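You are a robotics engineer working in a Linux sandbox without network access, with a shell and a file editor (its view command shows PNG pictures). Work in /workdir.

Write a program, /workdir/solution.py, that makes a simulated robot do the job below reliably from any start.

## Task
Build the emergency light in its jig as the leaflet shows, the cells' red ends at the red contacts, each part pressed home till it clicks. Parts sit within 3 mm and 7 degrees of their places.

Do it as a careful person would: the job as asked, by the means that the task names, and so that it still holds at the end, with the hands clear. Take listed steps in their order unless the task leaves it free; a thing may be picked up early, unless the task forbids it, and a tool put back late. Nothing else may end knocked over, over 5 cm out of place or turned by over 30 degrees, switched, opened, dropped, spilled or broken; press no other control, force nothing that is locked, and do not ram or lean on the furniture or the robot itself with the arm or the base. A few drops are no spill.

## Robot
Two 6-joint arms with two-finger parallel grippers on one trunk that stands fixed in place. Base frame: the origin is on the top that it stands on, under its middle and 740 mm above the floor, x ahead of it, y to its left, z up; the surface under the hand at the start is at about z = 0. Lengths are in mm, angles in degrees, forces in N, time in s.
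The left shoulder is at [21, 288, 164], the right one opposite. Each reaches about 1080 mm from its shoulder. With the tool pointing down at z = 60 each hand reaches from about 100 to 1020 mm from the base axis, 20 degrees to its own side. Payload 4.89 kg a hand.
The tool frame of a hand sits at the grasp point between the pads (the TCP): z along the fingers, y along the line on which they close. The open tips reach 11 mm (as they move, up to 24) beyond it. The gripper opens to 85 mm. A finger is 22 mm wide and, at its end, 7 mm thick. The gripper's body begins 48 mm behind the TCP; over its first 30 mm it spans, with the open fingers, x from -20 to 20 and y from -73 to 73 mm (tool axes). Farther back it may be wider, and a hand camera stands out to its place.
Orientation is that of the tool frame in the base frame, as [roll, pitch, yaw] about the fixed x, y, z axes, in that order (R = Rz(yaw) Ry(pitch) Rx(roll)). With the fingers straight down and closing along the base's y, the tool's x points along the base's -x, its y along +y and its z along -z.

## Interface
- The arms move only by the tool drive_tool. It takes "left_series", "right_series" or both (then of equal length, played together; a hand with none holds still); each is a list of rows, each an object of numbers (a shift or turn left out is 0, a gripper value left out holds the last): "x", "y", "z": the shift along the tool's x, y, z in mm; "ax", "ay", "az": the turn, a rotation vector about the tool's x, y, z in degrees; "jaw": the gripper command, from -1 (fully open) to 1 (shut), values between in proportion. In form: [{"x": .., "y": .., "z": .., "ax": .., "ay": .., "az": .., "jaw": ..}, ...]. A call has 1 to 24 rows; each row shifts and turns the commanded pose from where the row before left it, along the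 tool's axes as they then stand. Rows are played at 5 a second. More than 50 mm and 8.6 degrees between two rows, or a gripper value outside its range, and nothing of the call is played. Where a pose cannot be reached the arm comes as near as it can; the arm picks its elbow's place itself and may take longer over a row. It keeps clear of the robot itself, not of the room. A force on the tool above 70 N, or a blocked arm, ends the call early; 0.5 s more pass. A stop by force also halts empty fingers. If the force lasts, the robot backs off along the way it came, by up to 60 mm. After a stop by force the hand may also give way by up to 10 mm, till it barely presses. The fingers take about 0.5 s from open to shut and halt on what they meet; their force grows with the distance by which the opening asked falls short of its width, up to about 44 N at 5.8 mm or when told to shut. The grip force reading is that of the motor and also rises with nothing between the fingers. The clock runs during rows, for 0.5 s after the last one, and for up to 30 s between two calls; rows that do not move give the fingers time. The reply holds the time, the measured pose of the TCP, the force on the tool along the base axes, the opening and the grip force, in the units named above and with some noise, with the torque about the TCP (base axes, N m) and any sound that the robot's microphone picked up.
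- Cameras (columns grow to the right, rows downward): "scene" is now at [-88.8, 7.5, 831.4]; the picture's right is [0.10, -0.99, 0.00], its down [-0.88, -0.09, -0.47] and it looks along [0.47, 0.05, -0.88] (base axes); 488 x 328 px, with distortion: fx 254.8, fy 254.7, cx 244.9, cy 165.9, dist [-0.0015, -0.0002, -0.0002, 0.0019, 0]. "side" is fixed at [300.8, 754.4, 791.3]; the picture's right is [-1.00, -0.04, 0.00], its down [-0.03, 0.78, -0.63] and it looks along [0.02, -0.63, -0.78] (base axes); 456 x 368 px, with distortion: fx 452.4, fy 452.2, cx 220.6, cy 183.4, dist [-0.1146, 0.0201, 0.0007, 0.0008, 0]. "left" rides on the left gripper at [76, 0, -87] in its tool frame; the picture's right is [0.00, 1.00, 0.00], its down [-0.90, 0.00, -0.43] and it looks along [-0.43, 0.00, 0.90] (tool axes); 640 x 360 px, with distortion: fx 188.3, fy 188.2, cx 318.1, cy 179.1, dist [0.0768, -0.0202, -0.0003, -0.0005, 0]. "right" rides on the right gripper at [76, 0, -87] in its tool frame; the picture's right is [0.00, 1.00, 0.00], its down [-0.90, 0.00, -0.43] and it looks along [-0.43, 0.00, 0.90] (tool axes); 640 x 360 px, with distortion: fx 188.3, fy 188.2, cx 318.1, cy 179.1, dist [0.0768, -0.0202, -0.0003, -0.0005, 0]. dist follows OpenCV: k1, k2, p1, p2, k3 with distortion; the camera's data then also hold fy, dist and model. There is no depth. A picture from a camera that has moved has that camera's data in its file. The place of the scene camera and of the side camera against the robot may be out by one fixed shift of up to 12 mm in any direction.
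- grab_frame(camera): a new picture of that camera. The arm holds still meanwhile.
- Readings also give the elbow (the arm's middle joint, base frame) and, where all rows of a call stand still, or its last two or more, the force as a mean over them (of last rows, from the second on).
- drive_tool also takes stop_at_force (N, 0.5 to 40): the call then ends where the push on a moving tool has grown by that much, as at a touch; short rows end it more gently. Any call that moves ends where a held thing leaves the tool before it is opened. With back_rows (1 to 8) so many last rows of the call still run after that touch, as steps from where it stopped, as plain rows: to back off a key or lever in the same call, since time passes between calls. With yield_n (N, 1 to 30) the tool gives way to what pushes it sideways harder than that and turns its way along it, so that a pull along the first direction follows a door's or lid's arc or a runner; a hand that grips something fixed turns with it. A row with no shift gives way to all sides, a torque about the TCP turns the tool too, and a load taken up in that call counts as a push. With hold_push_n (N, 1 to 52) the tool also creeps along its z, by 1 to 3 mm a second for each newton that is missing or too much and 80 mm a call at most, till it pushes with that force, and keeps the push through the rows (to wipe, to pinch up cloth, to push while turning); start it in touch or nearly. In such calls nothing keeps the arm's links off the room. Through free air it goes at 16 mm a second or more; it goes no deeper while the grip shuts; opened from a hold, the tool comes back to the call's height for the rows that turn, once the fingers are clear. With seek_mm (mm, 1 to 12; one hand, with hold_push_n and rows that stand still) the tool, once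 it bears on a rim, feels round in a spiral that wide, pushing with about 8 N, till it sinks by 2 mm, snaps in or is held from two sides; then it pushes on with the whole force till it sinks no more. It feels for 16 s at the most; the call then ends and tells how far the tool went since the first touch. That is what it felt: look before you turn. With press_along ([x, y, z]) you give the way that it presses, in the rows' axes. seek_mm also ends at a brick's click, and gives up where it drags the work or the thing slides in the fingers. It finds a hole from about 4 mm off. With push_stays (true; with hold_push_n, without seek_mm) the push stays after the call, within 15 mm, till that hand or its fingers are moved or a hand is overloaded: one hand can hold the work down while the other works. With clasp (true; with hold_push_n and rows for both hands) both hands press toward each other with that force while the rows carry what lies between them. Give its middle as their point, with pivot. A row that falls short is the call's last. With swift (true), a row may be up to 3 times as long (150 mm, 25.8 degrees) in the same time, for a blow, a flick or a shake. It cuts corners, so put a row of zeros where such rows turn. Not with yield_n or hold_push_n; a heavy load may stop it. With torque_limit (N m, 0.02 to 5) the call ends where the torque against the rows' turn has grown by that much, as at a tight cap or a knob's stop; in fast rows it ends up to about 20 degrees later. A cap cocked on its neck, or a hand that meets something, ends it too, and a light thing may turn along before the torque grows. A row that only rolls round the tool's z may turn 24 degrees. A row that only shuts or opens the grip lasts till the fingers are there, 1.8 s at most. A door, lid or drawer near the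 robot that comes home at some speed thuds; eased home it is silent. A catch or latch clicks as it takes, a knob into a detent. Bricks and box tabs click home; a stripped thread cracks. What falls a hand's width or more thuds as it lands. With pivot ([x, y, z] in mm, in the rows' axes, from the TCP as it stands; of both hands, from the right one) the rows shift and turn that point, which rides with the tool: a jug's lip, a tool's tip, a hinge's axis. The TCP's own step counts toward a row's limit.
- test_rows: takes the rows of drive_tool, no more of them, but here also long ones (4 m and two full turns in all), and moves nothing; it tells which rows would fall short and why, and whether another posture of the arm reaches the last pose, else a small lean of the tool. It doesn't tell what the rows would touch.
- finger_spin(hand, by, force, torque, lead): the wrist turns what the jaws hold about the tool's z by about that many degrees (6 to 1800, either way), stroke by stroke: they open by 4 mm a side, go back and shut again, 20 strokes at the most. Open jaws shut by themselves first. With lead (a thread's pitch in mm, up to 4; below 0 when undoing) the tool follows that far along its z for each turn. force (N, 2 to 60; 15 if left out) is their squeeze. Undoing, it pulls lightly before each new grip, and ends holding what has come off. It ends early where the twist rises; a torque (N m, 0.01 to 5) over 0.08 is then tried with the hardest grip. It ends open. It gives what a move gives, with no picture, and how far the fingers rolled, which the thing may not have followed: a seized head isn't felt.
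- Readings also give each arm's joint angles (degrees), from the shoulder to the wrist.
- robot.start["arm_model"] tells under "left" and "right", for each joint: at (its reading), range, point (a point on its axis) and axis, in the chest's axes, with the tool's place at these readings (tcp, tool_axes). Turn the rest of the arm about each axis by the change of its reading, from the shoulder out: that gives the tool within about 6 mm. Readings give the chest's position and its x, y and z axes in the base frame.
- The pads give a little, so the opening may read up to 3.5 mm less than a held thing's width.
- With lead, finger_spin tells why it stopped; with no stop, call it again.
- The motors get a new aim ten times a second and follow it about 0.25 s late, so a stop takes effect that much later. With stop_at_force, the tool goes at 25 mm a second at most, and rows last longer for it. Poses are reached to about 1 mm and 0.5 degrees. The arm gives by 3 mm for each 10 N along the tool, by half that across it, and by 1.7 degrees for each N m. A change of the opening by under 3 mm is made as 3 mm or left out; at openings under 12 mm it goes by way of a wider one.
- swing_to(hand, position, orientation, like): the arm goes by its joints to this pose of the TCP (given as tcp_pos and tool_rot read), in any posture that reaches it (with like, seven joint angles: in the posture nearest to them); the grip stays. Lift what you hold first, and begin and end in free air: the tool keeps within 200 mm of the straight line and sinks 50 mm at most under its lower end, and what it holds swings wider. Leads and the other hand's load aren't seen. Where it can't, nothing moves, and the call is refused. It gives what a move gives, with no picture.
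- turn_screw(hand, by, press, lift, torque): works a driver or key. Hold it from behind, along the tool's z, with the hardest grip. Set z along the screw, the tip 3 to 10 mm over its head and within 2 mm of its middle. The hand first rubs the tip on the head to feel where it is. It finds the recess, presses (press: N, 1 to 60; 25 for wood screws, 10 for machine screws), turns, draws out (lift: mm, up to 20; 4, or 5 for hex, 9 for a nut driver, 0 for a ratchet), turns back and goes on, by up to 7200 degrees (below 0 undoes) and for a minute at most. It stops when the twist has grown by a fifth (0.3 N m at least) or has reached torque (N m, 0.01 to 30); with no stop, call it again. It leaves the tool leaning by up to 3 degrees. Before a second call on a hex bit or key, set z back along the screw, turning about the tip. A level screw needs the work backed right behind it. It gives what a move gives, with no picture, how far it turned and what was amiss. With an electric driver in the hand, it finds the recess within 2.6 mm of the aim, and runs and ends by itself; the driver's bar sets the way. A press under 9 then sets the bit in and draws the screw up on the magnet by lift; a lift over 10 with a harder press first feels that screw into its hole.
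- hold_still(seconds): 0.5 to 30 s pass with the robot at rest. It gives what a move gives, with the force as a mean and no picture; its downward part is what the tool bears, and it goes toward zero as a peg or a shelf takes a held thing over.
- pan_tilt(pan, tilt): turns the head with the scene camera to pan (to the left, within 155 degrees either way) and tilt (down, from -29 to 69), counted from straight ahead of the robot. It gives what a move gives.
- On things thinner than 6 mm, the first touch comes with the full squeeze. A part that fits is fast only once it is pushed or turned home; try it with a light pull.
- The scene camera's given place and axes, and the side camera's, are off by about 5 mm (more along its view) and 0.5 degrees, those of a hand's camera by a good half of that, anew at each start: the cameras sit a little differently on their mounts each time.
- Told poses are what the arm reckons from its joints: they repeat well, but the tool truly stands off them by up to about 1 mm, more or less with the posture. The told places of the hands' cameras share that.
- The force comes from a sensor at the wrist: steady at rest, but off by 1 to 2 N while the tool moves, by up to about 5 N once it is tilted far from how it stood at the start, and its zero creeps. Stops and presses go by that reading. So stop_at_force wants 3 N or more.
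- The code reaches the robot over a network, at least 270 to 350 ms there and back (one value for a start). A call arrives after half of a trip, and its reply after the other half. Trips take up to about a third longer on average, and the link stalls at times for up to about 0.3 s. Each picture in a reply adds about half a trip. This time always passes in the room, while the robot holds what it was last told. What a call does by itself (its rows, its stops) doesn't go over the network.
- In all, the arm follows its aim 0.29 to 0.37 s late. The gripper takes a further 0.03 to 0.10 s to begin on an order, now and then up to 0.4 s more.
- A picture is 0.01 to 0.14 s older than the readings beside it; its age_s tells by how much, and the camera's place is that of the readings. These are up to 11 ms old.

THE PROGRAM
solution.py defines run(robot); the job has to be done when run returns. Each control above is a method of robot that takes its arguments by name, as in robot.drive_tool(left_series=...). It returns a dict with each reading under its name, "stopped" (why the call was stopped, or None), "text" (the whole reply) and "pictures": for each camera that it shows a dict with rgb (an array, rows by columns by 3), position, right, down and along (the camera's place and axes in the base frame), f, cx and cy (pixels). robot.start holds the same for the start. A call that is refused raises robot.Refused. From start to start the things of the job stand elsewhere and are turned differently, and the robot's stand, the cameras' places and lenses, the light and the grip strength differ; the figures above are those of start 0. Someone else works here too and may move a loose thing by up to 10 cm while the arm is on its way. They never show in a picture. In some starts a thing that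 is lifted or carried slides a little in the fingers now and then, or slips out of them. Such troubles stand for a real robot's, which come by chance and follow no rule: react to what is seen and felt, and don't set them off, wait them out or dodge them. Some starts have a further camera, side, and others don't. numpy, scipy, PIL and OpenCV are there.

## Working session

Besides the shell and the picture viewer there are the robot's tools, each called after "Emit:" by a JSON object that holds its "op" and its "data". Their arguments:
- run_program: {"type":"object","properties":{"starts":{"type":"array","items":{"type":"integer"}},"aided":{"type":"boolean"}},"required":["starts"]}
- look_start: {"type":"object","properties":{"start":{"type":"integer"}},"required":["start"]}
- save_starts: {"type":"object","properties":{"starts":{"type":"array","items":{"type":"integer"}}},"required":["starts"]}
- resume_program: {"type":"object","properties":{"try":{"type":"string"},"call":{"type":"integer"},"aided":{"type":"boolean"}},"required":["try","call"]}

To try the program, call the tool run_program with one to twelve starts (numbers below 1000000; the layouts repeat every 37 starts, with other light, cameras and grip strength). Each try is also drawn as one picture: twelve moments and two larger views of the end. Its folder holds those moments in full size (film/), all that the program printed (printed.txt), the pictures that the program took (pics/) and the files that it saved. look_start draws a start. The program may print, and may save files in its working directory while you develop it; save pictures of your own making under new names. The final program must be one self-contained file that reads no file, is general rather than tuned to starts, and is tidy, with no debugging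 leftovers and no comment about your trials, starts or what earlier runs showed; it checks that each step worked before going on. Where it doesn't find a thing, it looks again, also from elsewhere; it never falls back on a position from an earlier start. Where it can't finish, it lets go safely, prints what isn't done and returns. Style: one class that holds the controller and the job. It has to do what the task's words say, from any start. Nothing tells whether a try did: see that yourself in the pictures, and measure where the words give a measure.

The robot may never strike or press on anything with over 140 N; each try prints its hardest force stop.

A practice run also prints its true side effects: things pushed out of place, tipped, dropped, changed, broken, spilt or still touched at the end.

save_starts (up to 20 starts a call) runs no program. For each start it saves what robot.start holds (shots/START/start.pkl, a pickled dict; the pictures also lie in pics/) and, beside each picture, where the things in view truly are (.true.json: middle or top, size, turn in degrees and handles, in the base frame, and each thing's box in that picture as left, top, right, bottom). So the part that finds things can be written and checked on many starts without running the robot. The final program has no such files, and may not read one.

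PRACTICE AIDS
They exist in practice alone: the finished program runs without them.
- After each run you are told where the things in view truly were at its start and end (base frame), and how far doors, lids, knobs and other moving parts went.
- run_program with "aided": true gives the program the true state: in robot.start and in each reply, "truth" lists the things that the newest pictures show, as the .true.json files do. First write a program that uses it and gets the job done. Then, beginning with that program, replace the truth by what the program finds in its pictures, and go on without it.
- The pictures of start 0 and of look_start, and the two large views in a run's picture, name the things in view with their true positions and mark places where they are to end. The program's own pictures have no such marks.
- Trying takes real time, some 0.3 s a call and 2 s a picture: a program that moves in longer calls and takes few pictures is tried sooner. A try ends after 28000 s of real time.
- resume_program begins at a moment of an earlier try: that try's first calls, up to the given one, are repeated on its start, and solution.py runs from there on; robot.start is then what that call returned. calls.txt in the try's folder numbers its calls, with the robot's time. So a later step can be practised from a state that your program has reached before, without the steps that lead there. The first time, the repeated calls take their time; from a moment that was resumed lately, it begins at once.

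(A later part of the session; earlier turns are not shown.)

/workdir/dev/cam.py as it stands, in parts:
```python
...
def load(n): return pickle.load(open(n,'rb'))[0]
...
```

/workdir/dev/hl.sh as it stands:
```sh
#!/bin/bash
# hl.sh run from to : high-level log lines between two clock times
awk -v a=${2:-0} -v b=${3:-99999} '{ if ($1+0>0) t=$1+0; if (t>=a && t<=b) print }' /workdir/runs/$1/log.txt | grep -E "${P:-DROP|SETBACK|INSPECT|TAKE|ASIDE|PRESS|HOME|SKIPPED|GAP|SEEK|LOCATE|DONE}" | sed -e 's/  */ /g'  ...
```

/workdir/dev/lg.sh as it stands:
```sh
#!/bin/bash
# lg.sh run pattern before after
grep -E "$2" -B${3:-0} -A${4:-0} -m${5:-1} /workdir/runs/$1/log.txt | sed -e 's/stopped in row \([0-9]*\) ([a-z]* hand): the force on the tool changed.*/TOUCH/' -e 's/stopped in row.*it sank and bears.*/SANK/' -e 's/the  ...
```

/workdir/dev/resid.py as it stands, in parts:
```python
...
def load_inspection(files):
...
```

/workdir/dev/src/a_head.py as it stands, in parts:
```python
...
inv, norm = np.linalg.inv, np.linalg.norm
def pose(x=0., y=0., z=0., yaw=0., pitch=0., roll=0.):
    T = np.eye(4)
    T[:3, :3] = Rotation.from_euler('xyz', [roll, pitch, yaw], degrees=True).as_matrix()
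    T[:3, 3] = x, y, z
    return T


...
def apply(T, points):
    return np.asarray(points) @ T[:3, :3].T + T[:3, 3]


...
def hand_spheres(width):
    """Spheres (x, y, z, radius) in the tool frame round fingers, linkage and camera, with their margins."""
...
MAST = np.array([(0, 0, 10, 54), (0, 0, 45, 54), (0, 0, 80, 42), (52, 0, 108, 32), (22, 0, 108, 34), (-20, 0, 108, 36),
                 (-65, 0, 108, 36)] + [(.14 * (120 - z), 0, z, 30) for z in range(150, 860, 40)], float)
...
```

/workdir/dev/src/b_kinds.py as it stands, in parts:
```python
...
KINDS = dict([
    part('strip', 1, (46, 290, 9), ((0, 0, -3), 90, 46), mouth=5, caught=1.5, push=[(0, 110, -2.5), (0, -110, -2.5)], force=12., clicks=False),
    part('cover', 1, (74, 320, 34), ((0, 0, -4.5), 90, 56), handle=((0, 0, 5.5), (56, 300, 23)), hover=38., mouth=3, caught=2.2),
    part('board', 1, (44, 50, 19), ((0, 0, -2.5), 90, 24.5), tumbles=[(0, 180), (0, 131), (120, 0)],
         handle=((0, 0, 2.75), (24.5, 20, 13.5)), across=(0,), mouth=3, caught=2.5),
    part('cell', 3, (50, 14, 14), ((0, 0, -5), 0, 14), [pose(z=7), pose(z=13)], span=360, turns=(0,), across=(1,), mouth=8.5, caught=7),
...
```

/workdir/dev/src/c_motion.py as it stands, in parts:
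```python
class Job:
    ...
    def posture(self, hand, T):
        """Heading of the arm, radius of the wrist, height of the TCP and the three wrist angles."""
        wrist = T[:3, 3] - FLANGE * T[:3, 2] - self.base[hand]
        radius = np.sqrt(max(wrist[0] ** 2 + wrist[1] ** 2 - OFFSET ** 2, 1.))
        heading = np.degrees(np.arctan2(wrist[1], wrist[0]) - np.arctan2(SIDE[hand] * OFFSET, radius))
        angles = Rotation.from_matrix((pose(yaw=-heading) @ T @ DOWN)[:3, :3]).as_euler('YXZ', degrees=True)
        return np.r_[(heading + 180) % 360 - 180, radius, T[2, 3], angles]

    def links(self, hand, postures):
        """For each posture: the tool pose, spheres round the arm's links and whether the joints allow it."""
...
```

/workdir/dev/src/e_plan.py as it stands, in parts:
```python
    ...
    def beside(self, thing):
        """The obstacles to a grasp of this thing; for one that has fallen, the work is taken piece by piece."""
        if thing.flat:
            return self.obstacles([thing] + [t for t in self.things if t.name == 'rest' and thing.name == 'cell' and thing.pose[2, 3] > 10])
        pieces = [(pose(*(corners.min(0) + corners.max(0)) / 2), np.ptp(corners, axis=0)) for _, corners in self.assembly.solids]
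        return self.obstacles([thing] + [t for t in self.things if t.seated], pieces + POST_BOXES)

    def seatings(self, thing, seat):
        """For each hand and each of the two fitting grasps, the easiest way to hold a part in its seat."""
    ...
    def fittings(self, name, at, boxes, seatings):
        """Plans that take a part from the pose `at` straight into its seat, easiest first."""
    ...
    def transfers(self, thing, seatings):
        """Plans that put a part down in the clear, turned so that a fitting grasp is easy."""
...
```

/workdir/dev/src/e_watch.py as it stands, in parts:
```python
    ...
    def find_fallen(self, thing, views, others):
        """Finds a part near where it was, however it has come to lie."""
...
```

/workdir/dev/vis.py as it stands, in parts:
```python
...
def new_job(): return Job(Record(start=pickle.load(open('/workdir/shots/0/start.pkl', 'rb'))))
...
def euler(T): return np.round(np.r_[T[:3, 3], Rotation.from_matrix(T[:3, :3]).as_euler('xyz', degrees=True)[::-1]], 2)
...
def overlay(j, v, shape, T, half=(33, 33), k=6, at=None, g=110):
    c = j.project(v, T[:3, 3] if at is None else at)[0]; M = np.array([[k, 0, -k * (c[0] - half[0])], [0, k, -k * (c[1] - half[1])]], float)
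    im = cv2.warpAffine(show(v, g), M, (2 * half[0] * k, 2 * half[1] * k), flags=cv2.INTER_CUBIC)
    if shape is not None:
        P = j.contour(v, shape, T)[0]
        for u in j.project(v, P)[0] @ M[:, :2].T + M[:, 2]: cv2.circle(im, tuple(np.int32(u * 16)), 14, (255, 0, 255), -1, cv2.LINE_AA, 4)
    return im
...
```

View /workdir/pics/a.png

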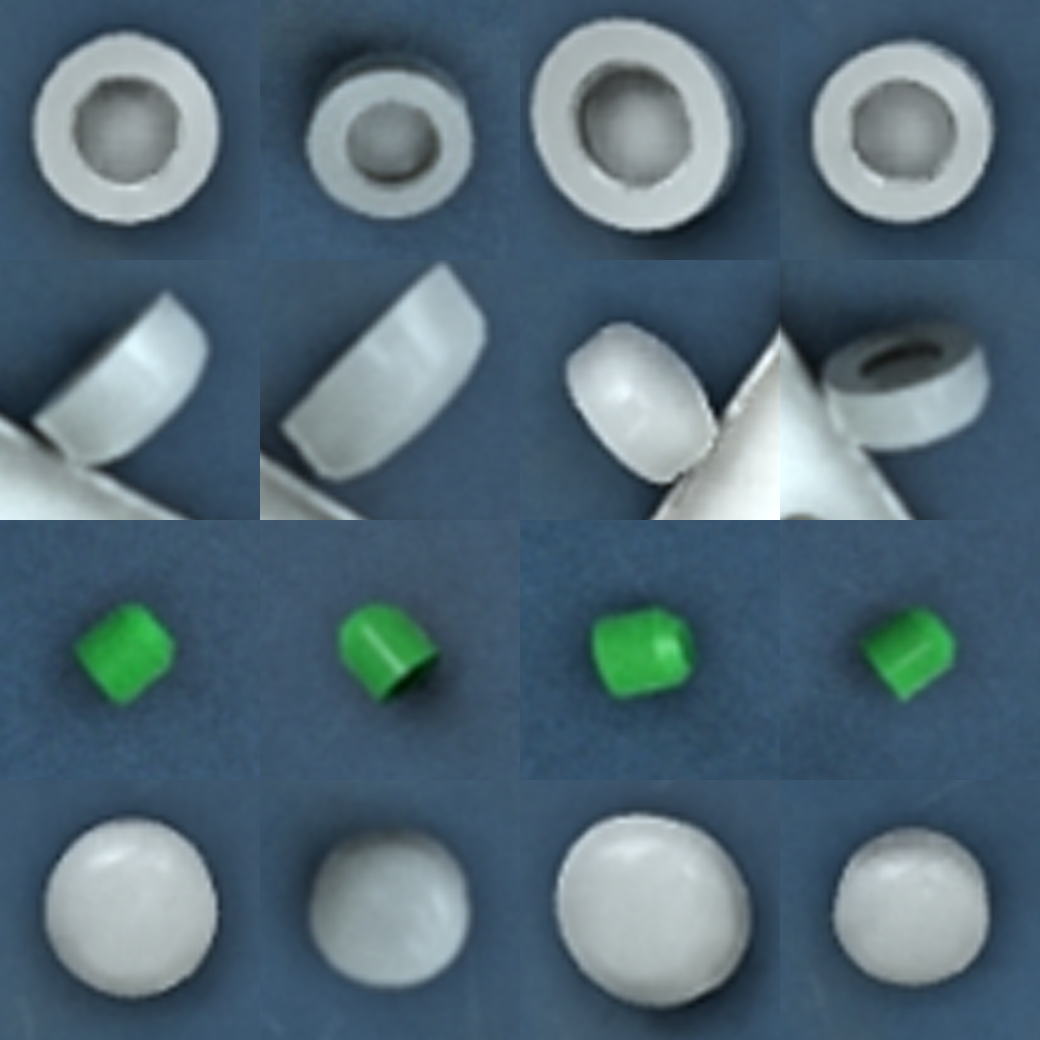

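```bash
cd /workdir/dev; export OMP_NUM_THREADS=1; cat > /tmp/x.py <<'EOF'
exec(open('resid.py').read())
S=pickle.load(open('/tmp/insp.pkl','rb'))
rows=[]
j,views,thing,t=load_inspection(S[55]); j.find_fallen(thing,views,[x for x in j.things if x is not thing and not x.seated]); print(euler(thing.pose),[(x.name,euler(x.pose)) for x in j.things if not x.seated])
rows.append(np.hstack([overlay(j,v,KINDS['dome'].shape,thing.pose,(65,50),2) for v in views[:4]]))
for k in (44,62,82):
    j,views,thing,t=load_inspection(S[k]); print(t, euler(thing.pose))
    rows.append(np.hstack([overlay(j,v,None,thing.pose,(260,150),1,at=np.array(t['centre'])) for v in views[:3:2]]))
cv2.imwrite('/workdir/pics/a.png',np.vstack(rows)[...,::-1])
EOF
python3 - < /tmp/x.py
```

```text
[429.76  89.83  17.24  -0.19  79.56  -0.37] [('cover', array([462.24,  66.26,  17.  ,   0.17,  -0.  ,   0.  ])), ('dome', array([ 199.41, -303.22,    7.  ,    0.  ,   -0.  ,   -0.  ])), ('dome', array([429.76,  89.83,  17.24,  -0.19,  79.56,  -0.37])), ('rest', array([ 319.82, -252.33,    6.  ,  167.45,   -0.  ,    0.  ])), ('stand', array([344.85, 349.72,   6.  ,   0.24,   0.  ,  -0.  ]))]
{'name': 'clear cover', 'centre': [427.0, 146.0, 28.0], 'size': [320.0, 74.0, 34.0], 'yaw': -86.0, 'tilt': 22, 'foot_top_z': [-2.0, 58.0]} [350.37  63.88  35.06  -0.18   3.2    0.12]
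{'name': 'clear cover', 'centre': [430.0, 148.0, 28.0], 'size': [320.0, 74.0, 34.0], 'yaw': -70.0, 'tilt': 22, 'foot_top_z': [-2.0, 58.0]} [350.37  27.26  36.32   0.11  -1.04  -0.18]
{'name': 'clear cover', 'centre': [414.0, -45.0, 28.0], 'size': [320.0, 74.0, 34.0], 'yaw': -90.0, 'tilt': 22, 'foot_top_z': [-2.0, 58.0]} [419.22 -41.56  17.     0.29   0.    -0.  ]
```

View /workdir/pics/a.png

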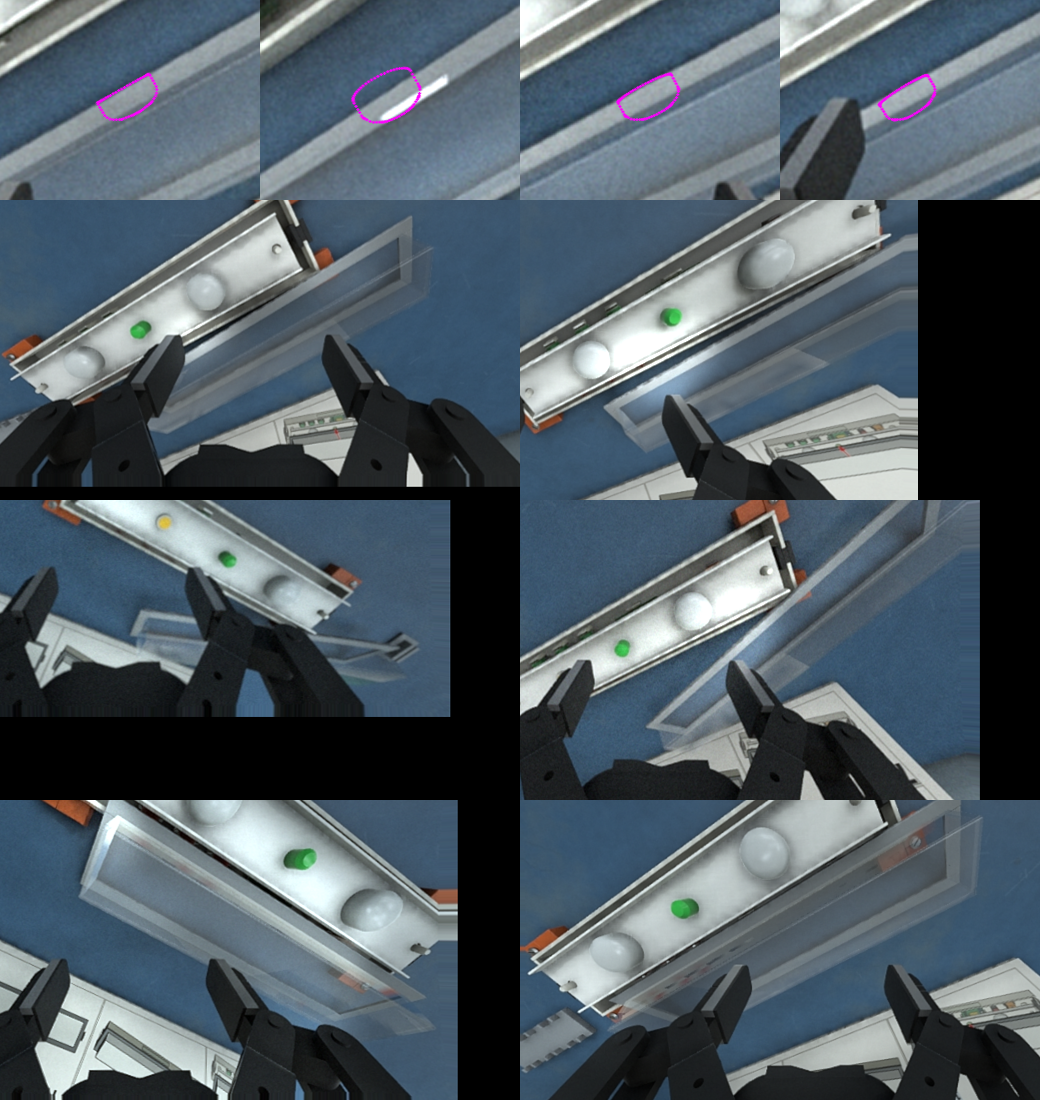

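```bash
cd /workdir/runs; grep -l "left the tool" 0*/log.txt | grep -v 025_ ; for f in $(grep -l "left the tool" 0*/log.txt | grep -v 025_); do echo == $f; grep -B4 -m2 "left the tool" $f | cut -c1-210; done; grep -h "slipped" 0*/printed.txt | sort | uniq -c; ls 024_start1 | grep -v pkl
```

```text
019_start2/log.txt
024_start1/log.txt
024_start3/log.txt
== 019_start2/log.txt
 226.0     l 6 [384.2, 295.8, 30.5] [-179.9, -0.2, -102.7] F [0.7, 0.0, 0.3] w 36.1
 227.4     l 1 [384.2, 295.7, 30.6] [-179.9, -0.2, -102.7] F [0.4, 0.4, 1.4] w 23.9
 229.5     l 4 [384.4, 295.5, 58.3] [-179.9, -0.2, -102.7] F [-0.2, 0.5, -1.1] w 23.9
 229.5 TAKE board ('left', 180, 0) True 12 True
 235.8     l 26 [350.7, 91.5, 89.1] [-179.8, -0.1, 89.9] F [-0.1, 0.8, 0.2] w 0.0 stopped in row 24 (left hand): the held thing left the tool; the commanded pose is now the measured one
== 024_start1/log.txt
 131.1     l 6 [302.4, 232.9, 24.0] [-179.6, -56.9, 33.6] F [0.8, 1.0, -0.3] w 32.5
 132.5     l 1 [302.4, 232.8, 24.0] [-179.6, -56.9, 33.6] F [0.4, 0.7, -0.3] w 20.1
 134.5     l 4 [302.3, 232.6, 51.6] [-179.6, -56.9, 33.6] F [1.1, 1.5, -1.7] w 20.1
 134.5 TAKE grommet ('left', 0, 0) True 25 True
 139.8     l 35 [336.3, 155.4, 81.6] [144.4, 15.7, 169.6] F [0.1, 1.2, 0.0] w 0.0 stopped in row 21 (left hand): the held thing left the tool; the commanded pose is now the measured one
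== 024_start3/log.txt
 157.9     r 6 [223.9, -82.9, 22.5] [180.0, -57.0, -58.3] F [0.5, -3.1, 4.1] w 31.5
 159.3     r 1 [223.9, -82.8, 22.6] [180.0, -57.0, -58.3] F [0.9, -3.3, 4.7] w 20.1
 161.4     r 4 [223.5, -83.2, 50.6] [180.0, -57.0, -58.3] F [0.8, -4.0, 3.8] w 20.1
 161.4 TAKE grommet ('right', 0, 0) True 28 True
 164.2     r 32 [241.1, -118.1, 80.8] [-142.6, -40.0, -115.2] F [0.6, -2.4, 3.6] w 0.0 stopped in row 8 (right hand): the held thing left the tool; the commanded pose is now the measured one
      2 Trying again: the board has slipped out of the fingers.
      1 Trying again: the cap has slipped out of the fingers.
      1 Trying again: the cell has slipped out of the fingers.
      1 Trying again: the dome has slipped out of the fingers.
      1 Trying again: the fuse has slipped out of the fingers.
      1 Trying again: the grommet has slipped out of the fingers.
calls.txt
film
film.png
log.txt
pics
printed.txt
solution.py
```

```bash
cd /workdir/runs; for f in 025_*/log.txt; do awk -v f=$f '/DROP/{d=$1} /left the tool/{ if ($1-d>8) {print f, prev2; print "     ", prev; print "     ", $0} } {prev2=prev; prev=$0}' $f | cut -c1-200; done
```

```text
025_start12/log.txt  350.9     l 10 [248.5, 131.4, 23.1] [179.8, -57.1, 60.5] F [2.4, 0.1, -1.0] w 32.1
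       352.4     l 1 [248.5, 131.3, 23.2] [179.8, -57.1, 60.5] F [2.2, 0.0, -0.8] w 20.1
       354.5     l 4 [248.4, 131.3, 51.2] [179.8, -57.1, 60.5] F [2.4, -0.7, -0.3] w 0.0 stopped in row 4 (left hand): the held thing left the tool; the commanded pose is now the measured one
025_start12/log.txt  884.0 LOAD fuse before [0.3 0.2 0.7] 0.3 tilt 0 after [0.2 0.5 0.5] 0.3 tilt 0 sup 0.85 len 107
       886.0     l 2 [351.2, 9.2, 61.3] [-179.6, 33.2, 90.0] F [-2.0, 0.3, -0.7] w 26.1
       888.3     l 9 [351.3, 8.9, 34.8] [179.8, 33.2, 89.2] F [-1.7, 1.5, 0.3] w 0.0 stopped in row 8 (left hand): the held thing left the tool; the commanded pose is now the measured one
025_start12/log.txt        SETBACK the fuse has slipped out of the fingers
       888.3 STEP
       889.6     l 6 [351.4, 16.3, 47.7] [179.8, 33.2, 89.2] F [-1.2, 1.1, -0.5] w 0.0 stopped in row 3 (left hand): the held thing left the tool; the commanded pose is now the measured one
025_start12/log.txt 1360.5     l 4 [251.0, 318.4, 53.1] [-180.0, -37.9, -165.5] F [-2.6, 1.2, -1.9] w 39.9
      1360.5 TAKE terminal ('left', 1, 38, 0) False 38 True
      1365.4     l 19 [260.9, 173.4, 62.3] [-179.9, -38.0, 90.0] F [1.5, -0.7, -0.3] w 0.0 stopped in row 18 (left hand): the held thing left the tool; the commanded pose is now the measured one
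025_start14/log.txt 1508.8     r 12 [441.2, -390.0, 26.6] [179.7, 0.0, 149.9] F [-0.4, -0.5, -0.1] w 25.9
      1510.1     r 1 [441.1, -390.0, 26.6] [179.7, 0.0, 149.9] F [-0.1, -0.3, -0.2] w 13.7
      1512.1     r 4 [441.5, -389.6, 54.1] [179.7, 0.0, 149.9] F [0.1, 0.0, -0.5] w 0.0 stopped in row 4 (right hand): the held thing left the tool; the commanded pose is now the measured one
025_start14/log.txt 4190.4 GAP 10.1
      4191.9     r 3 [196.7, 83.3, 60.8] [179.7, 21.8, -120.1] F [0.3, -0.6, -0.2] w 28.3 stops so far: 1, the hardest at 103 N
      4195.3     r 21 [179.9, 18.2, 85.8] [179.2, 9.9, -177.4] F [0.1, -0.1, 0.0] w 0.0 stops so far: 1, the hardest at 103 N stopped in row 10 (right hand): the held thing left the tool; the commande
025_start14/log.txt 4717.6 GAP 9.6
      4719.1     l 3 [174.6, 2.9, 59.2] [-179.7, 15.6, 29.7] F [0.1, -0.8, 0.0] w 30.0 stops so far: 1, the hardest at 103 N
      4727.8     l 36 [168.8, 77.3, 84.5] [173.5, 11.4, -114.2] F [-0.1, -1.9, 0.0] w 0.0 stops so far: 1, the hardest at 103 N stopped in row 7 (left hand): the held thing left the tool; the commande
```

```bash
cd /workdir/dev; W=175 ./lg.sh 025_start14 "hardest at 103" 9 2 1; echo; W=200 ./lg.sh 025_start9 "blocked|keeps clear|refus" 5 3 1; grep -h -o "stopped in row.*" /workdir/runs/025_*/log.txt | sed -e 's/stopped in row [0-9]* ([a-z]* hand)://' -e 's/[0-9.]\+/N/g' | cut -c1-120 | sort | uniq -c | sort -rn | head
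```

```text
2929.8 look 416 sight_load
2929.8 HOUSING [ 0.1 -0.1  0. ] 0.1 tilt 0 sup 0.75 len 2169
2929.8 LOAD cap before [-0.1  0.7  0.4] 0.0 tilt 1 after [0.  0.8 0.4] 0.0 tilt 1 sup 0.97 len 35
2931.8     l 2 [351.0, 20.6, 87.7] [179.9, -0.1, -179.7] F [0.2, -1.5, 0.0] w 12.8
2934.5     l 9 [351.3, 20.8, 58.0] [179.9, -0.1, 179.8] F [-0.1, -1.8, 0.1] w 12.8
2934.5 GAP -3.9
2936.0     l 3 [351.1, 20.5, 52.4] [179.9, -0.1, 179.8] F [-0.1, -1.6, 0.0] w 12.8
2937.5     l 3 [351.4, 20.4, 48.6] [179.8, -0.2, 179.8] F [-1.5, -0.3, 8.0] w 12.8
2939.1     l 3 [351.3, 20.3, 48.1] [179.7, -0.1, 179.9] F [-4.6, 1.5, 21.3] w 12.8
2940.3     l 3 [350.9, 20.0, 44.5] [179.8, -0.2, 180.0] F [0.5, -2.2, 1.3] w 12.8 stops so far: 1, the hardest at 103 N stopped in row 2 (left hand): the force on the tool pas
2941.7     l 1 [350.7, 19.6, 44.4] [179.9, -0.3, 180.0] F [0.0, -3.9, -0.3] w 18.4 stops so far: 1, the hardest at 103 N
2943.6     l 5 [350.8, 20.0, 86.0] [179.8, -0.2, 180.0] F [0.4, -1.9, -0.4] w 18.4 stops so far: 1, the hardest at 103 N

3326.1     l 2 [208.2, 89.6, 49.9] [179.9, -61.1, 0.0] F [0.8, 2.7, 0.6] w 29.5
3329.0     l 11 [207.4, 90.5, 20.7] [179.9, -61.2, 0.0] F [0.7, 2.0, 1.7] w 29.5 TOUCH
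3329.0 GAP 3.6
3330.4     l 1 [207.3, 90.6, 20.7] [179.9, -61.1, 0.0] F [0.7, 2.4, 0.4] w 38.4
3332.4     l 5 [177.7, 91.0, 45.5] [179.9, -61.2, 0.0] F [0.8, 2.1, 0.4] w 38.4
3335.2     l 36 [177.8, 90.9, 60.7] [-180.0, -61.2, 0.0] F [0.8, 2.4, 0.7] w 85.3 stops so far: 1 stopped in row 3 (left hand): the arm was blocked (arm near the robot's body); the commanded pose is n
       SETBACK the left hand was stopped on its way
3335.2 INSPECT dome [ -3.4   1.3 -29.3] 0.0 tilt 79 sup 0.56 len 82 FALLEN lean 67 [230.  90.  17.]
3335.2 STEP
    277  the force on the tool changed by as much as was asked; the commanded pose now lies on the row's line, as far along as t
     10  the arm was blocked (arm near the robot's body); the commanded pose is now the measured one
      7  the held thing left the tool; the commanded pose is now the measured one
      3  the force on the tool passed its limit at N N (the readings are from after the stop); the commanded pose is now the mea
      3  it sank and bears again, or is held from two sides; the commanded pose is now the measured one
```

```bash
cd /workdir/dev; export OMP_NUM_THREADS=1; cat > /tmp/x.py <<'EOF'
exec(open('resid.py').read())
import re
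out=[]
for f in glob.glob('/workdir/runs/02[45]_*/log.txt'):
    j=new_job(); j.base=rec(sorted(glob.glob(f[:-7]+'v001*'))[0])['base']
    for l in open(f):
        m=re.match(r'\s*([\d.]+)\s+([lr]) \d+ \[([^\]]*)\] \[([^\]]*)\]',l)
        if not m: continue
        p=[float(x) for x in m[3].split(',')]; r=[float(x) for x in m[4].split(',')]; hand='left' if m[2]=='l' else 'right'
        T=pose(*p,*r[::-1]); A=j.links(hand,j.posture(hand,T))[1][0]
        g=(norm(A[5:,None,:3]-MAST[None,:,:3],axis=2)-A[5:,None,3]-MAST[None,:,3])
        H=hand_spheres(40); h=(norm(apply(T,H[:,:3])[:,None]-MAST[None,:,:3],axis=2)-H[:,None,3]-MAST[None,:,3])
        out.append((round(g.min()),np.unravel_index(g.argmin(),g.shape),round(h.min()),f.split('/')[-2],m[1],hand[0],p,r,'blocked' in l))
for o in sorted(out,key=lambda o:o[0])[:22]: print(o[0],[int(v) for v in o[1]],*o[2:])
print([ (o[0],o[2],o[3],o[4]) for o in out if o[-1]])
EOF
python3 - < /tmp/x.py
```

```text
7 [28, 3] 152 024_start5 106.6 l [219.9, 191.7, 23.0] [180.0, -57.0, 60.1] False
7 [28, 3] 152 024_start5 108.0 l [219.9, 191.7, 23.0] [180.0, -57.0, 60.1] False
8 [29, 3] 138 024_start5 104.4 l [212.6, 179.6, 32.1] [180.0, -57.0, 60.1] False
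8 [33, 3] 32 025_start14 3440.9 l [108.0, -61.7, 24.4] [-180.0, 0.1, -30.2] False
8 [33, 3] 32 025_start14 3442.3 l [108.0, -61.8, 24.6] [179.9, 0.1, -30.1] False
9 [26, 3] 57 025_start11 965.5 l [127.6, -182.0, 25.2] [-180.0, 38.1, 84.5] False
9 [26, 3] 57 025_start11 967.5 l [127.7, -181.9, 25.2] [180.0, 38.2, 84.5] False
10 [27, 9] 69 025_start10 1398.5 l [205.9, 45.6, 61.4] [179.6, -37.9, 30.2] False
10 [26, 3] 78 024_start2 1146.9 l [226.0, -173.3, 27.0] [-179.7, 37.6, 120.2] False
10 [26, 3] 78 024_start2 1148.2 l [226.0, -173.3, 26.9] [-179.7, 37.6, 120.2] False
11 [29, 3] 120 024_start5 102.1 l [204.9, 166.8, 49.6] [179.9, -57.0, 59.7] False
13 [33, 3] 25 025_start14 3444.4 l [107.7, -61.3, 53.0] [179.9, 0.1, -30.1] False
15 [32, 3] 28 025_start14 4423.1 r [165.1, 1.3, 29.6] [-179.9, -18.2, -31.3] False
15 [32, 3] 28 025_start14 4425.1 r [165.0, 1.4, 29.5] [-179.9, -18.1, -31.2] False
16 [30, 3] 70 025_start9 3329.0 l [207.4, 90.5, 20.7] [179.9, -61.2, 0.0] False
16 [30, 3] 70 025_start9 3330.4 l [207.3, 90.6, 20.7] [179.9, -61.1, 0.0] False
16 [33, 3] 25 025_start14 3437.4 l [107.7, -59.5, 65.0] [-180.0, 0.1, -30.3] False
16 [26, 11] 15 025_start14 4419.4 r [155.7, 9.6, 69.3] [-179.8, -20.0, -31.1] False
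16 [28, 3] 166 024_start7 451.0 l [249.5, 182.0, 23.0] [-179.6, -57.1, 54.5] False
17 [31, 3] 35 025_start9 3332.4 l [177.7, 91.0, 45.5] [179.9, -61.2, 0.0] False
17 [28, 3] 166 024_start7 449.1 l [249.6, 182.1, 23.0] [-179.5, -57.1, 54.5] False
17 [33, 3] 11 025_start13 1299.4 l [124.1, 57.5, 28.0] [179.9, 0.2, 90.2] False
[(19, 30, '025_start9', '3335.2'), (19, 30, '025_start9', '3336.1'), (18, 30, '025_start9', '3337.7'), (19, 30, '025_start9', '3338.6'), (19, 30, '025_start9', '3340.2'), (19, 30, '025_start9', '3341.1'), (19, 30, '025_start9', '3342.7'), (18, 30, '025_start9', '3343.7'), (19, 30, '025_start9', '3345.3'), (19, 30, '025_start9', '3346.2')]
```

```bash
cd /workdir/dev; export OMP_NUM_THREADS=1; W=400 ./lg.sh 025_start9 "arm was blocked" 0 2 1; cat > /tmp/x.py <<'EOF'
exec(open('resid.py').read())
j=new_job(); j.base=rec(sorted(glob.glob('/workdir/runs/025_start9/v001*'))[0])['base']; print(j.base)
for z in (45,61,75,100):
    T=pose(177.8,90.9,z,0,-61.2,180); S=j.posture('left',T); A=j.links('left',S)[1][0]
    g=(norm(A[:,None,:3]-MAST[None,:,:3],axis=2)-A[:,None,3]-MAST[None,:,3]); print(S, g.min(1)[16:].round())
    s=(norm(A[28:,None,:3]-A[None,:16,:3],axis=2)-A[28:,None,3]-A[None,:16,3]); print('self',s.min(1).round())
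print(A[26:].round())
EOF
python3 - < /tmp/x.py; grep -n "3335\|3336" /workdir/runs/025_start9/calls.txt | cut -c1-200 | head
```

```text
3335.2     l 36 [177.8, 90.9, 60.7] [-180.0, -61.2, 0.0] F [0.8, 2.4, 0.7] w 85.3 stops so far: 1 stopped in row 3 (left hand): the arm was blocked (arm near the robot's body); the commanded pose is now the measured one
       SETBACK the left hand was stopped on its way
3335.2 INSPECT dome [ -3.4   1.3 -29.3] 0.0 tilt 79 sup 0.56 len 82 FALLEN lean 67 [230.  90.  17.]
{'left': array([ 60. , 420. , 164.1]), 'right': array([  60. , -420. ,  164.1])}
[ -82.94  315.02   45.    -12.6    60.42 -104.42] [152. 121. 103. 173. 170. 167. 164. 161. 158. 155. 153. 142. 138. 127. 118. 112.  68.  29.  19.  17.  16.  20.  32.]
self [113. 115. 111. 105. 142. 172. 185. 203. 222. 221. 221.]
[ -82.94  315.02   61.    -12.6    60.42 -104.42] [176. 147. 130. 194. 189. 183. 178. 174. 169. 164. 158. 149. 141. 131. 121. 116.  72.  27.  20.  21.  19.  20.  30.]
self [113. 114. 110. 104. 143. 176. 189. 206. 222. 224. 224.]
[ -82.94  315.02   75.    -12.6    60.42 -104.42] [197. 170. 155. 213. 205. 198. 191. 184. 177. 170. 162. 155. 145. 134. 122. 119.  70.  28.  19.  22.  23.  22.  30.]
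self [113. 113. 110. 104. 145. 180. 192. 208. 221. 225. 227.]
[ -82.94  315.02  100.    -12.6    60.42 -104.42] [237. 214. 200. 247. 236. 225. 214. 204. 193. 182. 172. 161. 153. 136. 121. 118.  70.  25.  20.  22.  34.  31.  35.]
self [113. 115. 112. 105. 149. 189. 199. 212. 220. 225. 227.]
[[ 78. 222. 263.  41.]
 [ 79. 211. 225.  41.]
 [ 99. 206. 195.  43.]
 [ 52. 200. 195.  43.]
 [  2. 194. 195.  43.]
 [-46. 188. 195.  43.]
 [-40. 139. 206.  43.]
 [-52.  91. 226.  43.]
 [-17.  91. 207.  43.]
 [ 18.  91. 188.  43.]
 [ 49.  91. 171.  43.]
 [ 80.  91. 154.  43.]
 [104.  91. 140.  43.]]
1908:1908 3335.2 s drive_tool
1909:1909 3336.1 s drive_tool
1910:1910 3336.7 s test_rows
```

```bash
cd /workdir/dev; W=120 ./hl.sh 025_start14 100 650 | head -30; echo; W=120 ./hl.sh 025_start14 1150 1700 | head -40
```

```text
 112.9 INSPECT grommet [ 0.6 -0.2 0. ] -0.3 tilt 90 sup 0.94 len 133 flat [398. 261. 6.]
 118.2 LOCATE grommet [ 0.4 -0. -0. ] -0.5 tilt 90 sup 0.90 len 239
 125.3 TAKE grommet ('left', 0, 0) True 11 True
 135.2 GAP 6.0
 147.0 GAP 1.0
 153.3 PRESS left -0.2 True
 153.3 HOME grommet True
 157.1 INSPECT grommet [ 0.3 -0. 0. ] 0.0 tilt 90 sup 0.95 len 116 flat [504. 375. 6.]
 161.4 LOCATE grommet [0.4 0.1 0. ] -0.1 tilt 90 sup 0.92 len 227
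 168.5 TAKE grommet ('left', 17, 0, 0) False 19 True
 177.9 GAP -0.1
 184.6 INSPECT grommet [ 0. -0.1 0. ] 0.2 tilt 90 sup 0.96 len 133 flat [410. 269. 6.]
 190.2 LOCATE grommet [ 0. 0. -0.] 0.2 tilt 90 sup 0.92 len 238
 197.4 TAKE grommet ('left', 0, 0) True 9 True
 197.4 DROP way grommet 22
 SETBACK the left hand was stopped on its way
 337.5 INSPECT grommet [-0.8 -0.3 3.3] 179.5 tilt 56 sup 0.52 len 384 FALLEN lean 16 [ 366. -100. 17.]
 349.1 LOCATE grommet [-0.8 -0.2 3.3] 179.5 tilt 56 sup 0.62 len 559
 SETBACK the fingers met something beside the grommet
 487.2 INSPECT grommet [-0.5 -0.2 2.9] 179.2 tilt 62 sup 0.39 len 376 FALLEN lean 15 [ 367. -100. 17.]
 SETBACK no hand can take the grommet
 624.1 INSPECT grommet [-0.3 0.1 0.2] -0.1 tilt 62 sup 0.40 len 378 FALLEN lean 25 [ 367. -100. 14.]
 637.0 LOCATE grommet [-0.3 0. 0.1] -0.1 tilt 62 sup 0.83 len 505
 SETBACK the fingers did not close on the grommet
 SETBACK the grommet could not be fitted
 644.0 SKIPPED grommet

1154.1 TAKE cell ('right', 15, 0, 0) False 8 True
1154.1 ASIDE cell
1162.1 GAP -0.5
1176.2 INSPECT cell [0.5 0.8 0. ] -0.1 tilt 34 sup 0.54 len 713 flat [ 442. -386. 7.]
1182.0 LOCATE cell [0.5 0.8 0. ] -0.0 tilt 34 sup 0.54 len 901
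1189.4 TAKE cell ('right', 16, 0, 0) False 6 True
1189.4 ASIDE cell
1196.8 GAP -0.3
1211.3 INSPECT cell [0.4 0.1 0. ] -0.3 tilt 34 sup 0.52 len 713 flat [ 440. -390. 7.]
1215.8 LOCATE cell [0.4 0.1 0. ] -0.3 tilt 34 sup 0.53 len 901
1222.9 TAKE cell ('right', 16, 0, 0) False 7 True
1222.9 ASIDE cell
1230.3 GAP -0.4
1244.8 INSPECT cell [-0.5 0.5 0. ] -0.0 tilt 34 sup 0.50 len 713 flat [ 441. -390. 7.]
1249.7 LOCATE cell [-0.5 0.5 0. ] -0.1 tilt 34 sup 0.51 len 901
1257.0 TAKE cell ('right', 16, 0, 0) False 7 True
1257.0 ASIDE cell
1264.5 GAP -0.3
1279.0 INSPECT cell [-0.3 0.8 0. ] -0.0 tilt 34 sup 0.49 len 713 flat [ 440. -390. 7.]
1283.8 LOCATE cell [-0.3 0.8 0. ] -0.0 tilt 34 sup 0.50 len 901
1290.9 TAKE cell ('right', 16, 0, 0) False 7 True
1290.9 ASIDE cell
1298.4 GAP -0.4
1313.1 INSPECT cell [0.5 0.7 0. ] -0.3 tilt 34 sup 0.48 len 711 flat [ 439. -390. 7.]
1318.0 LOCATE cell [0.5 0.7 0. ] -0.3 tilt 34 sup 0.48 len 899
1325.1 TAKE cell ('right', 16, 0, 0) False 7 True
1325.1 ASIDE cell
1332.5 GAP -0.3
 SETBACK the cell does not come to lie as needed
1465.8 INSPECT cell [0.6 0.6 0. ] 0.0 tilt 34 sup 0.50 len 711 flat [ 440. -389. 7.]
1470.5 LOCATE cell [0.5 0.6 0. ] 0.0 tilt 34 sup 0.51 len 899
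1477.6 TAKE cell ('right', 17, 0, 0) False 7 True
1477.6 ASIDE cell
1485.0 GAP 0.4
1499.2 INSPECT cell [-0.1 0.8 0. ] 0.2 tilt 34 sup 0.49 len 712 flat [ 441. -390. 7.]
1504.8 LOCATE cell [-0.2 0.8 0. ] 0.2 tilt 34 sup 0.50 len 900
 SETBACK the cell has slipped out of the fingers
1635.2 INSPECT cell [0.4 0.5 0. ] 0.5 tilt 61 sup 0.58 len 610 flat [ 443. -386. 7.]
1640.0 LOCATE cell [ 0.4 0.5 -0. ] 0.5 tilt 61 sup 0.57 len 798
1647.1 TAKE cell ('right', 16, 0, 0) False 6 True
```

```bash
cd /workdir/dev; export OMP_NUM_THREADS=1; W=120 ./hl.sh 025_start14 1000 1155 | head; cat > /tmp/x.py <<'EOF'
exec(open('resid.py').read())
S=pickle.load(open('/tmp/insp.pkl','rb'))
rows=[]
for k in (112,105,107):
    j,views,thing,t=load_inspection(S[k]); j.find_fallen(thing,views,[x for x in j.things if x is not thing and not x.seated]); print(euler(thing.pose),t)
    rows.append(np.hstack([overlay(j,v,KINDS[thing.name].shape,thing.pose,(32,32),4) for v in views[:4]]))
    if k==112:
        st=j.seatings(thing,pose(0,-99,15)); print({k:round(v[0]) for k,v in st.items()}); print(len(j.fittings('cell',thing.pose,j.beside(thing),st)), len(list(itertools.islice(j.transfers(thing,st),3))))
cv2.imwrite('/workdir/pics/a.png',np.vstack(rows)[...,::-1])
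EOF
python3 - < /tmp/x.py
```

```text
1050.2 INSPECT cell [-0.7 0.2 0.1] 10.2 tilt 33 sup 0.15 len 824 FALLEN lean 34 [361. -62. 21.]
1063.5 LOCATE cell [-0.8 0.2 0. ] 10.2 tilt 33 sup 0.75 len 823
1070.6 TAKE cell ('right', 18, 0, 3) False 19 True
1070.6 ASIDE cell
1079.1 GAP 0.7
1093.2 INSPECT cell [-0.1 0.4 0. ] -0.5 tilt 34 sup 0.47 len 679 flat [ 231. -180. 7.]
1097.2 LOCATE cell [-0.2 0.4 0. ] -0.5 tilt 34 sup 0.43 len 867
1104.6 TAKE cell ('right', 0, 0) True 14 True
1112.1 GAP 5.9
1119.7 HOME cell True
[ 440.35 -389.94    7.    -30.26   -0.     -0.  ] {'name': 'green cell', 'centre': [440.0, -390.0, 7.0], 'size': [14.0, 50.0, 14.0], 'yaw': -120.0, 'tilt': 34, 'foot_top_z': [-3.0, 17.0]}
{}
0 0
[ 366.19 -100.28   17.28    0.6    -4.02   74.27] {'name': 'cable grommet', 'centre': [367.0, -100.0, 14.0], 'size': [12.0, 20.0, 19.0], 'yaw': 90.0, 'tilt': 56, 'foot_top_z': [4.0, 25.0]}
[366.69 -99.93  14.19 179.6    0.67  64.91] {'name': 'cable grommet', 'centre': [367.0, -100.0, 14.0], 'size': [12.0, 20.0, 19.0], 'yaw': 90.0, 'tilt': 62, 'foot_top_z': [4.0, 24.0]}
```

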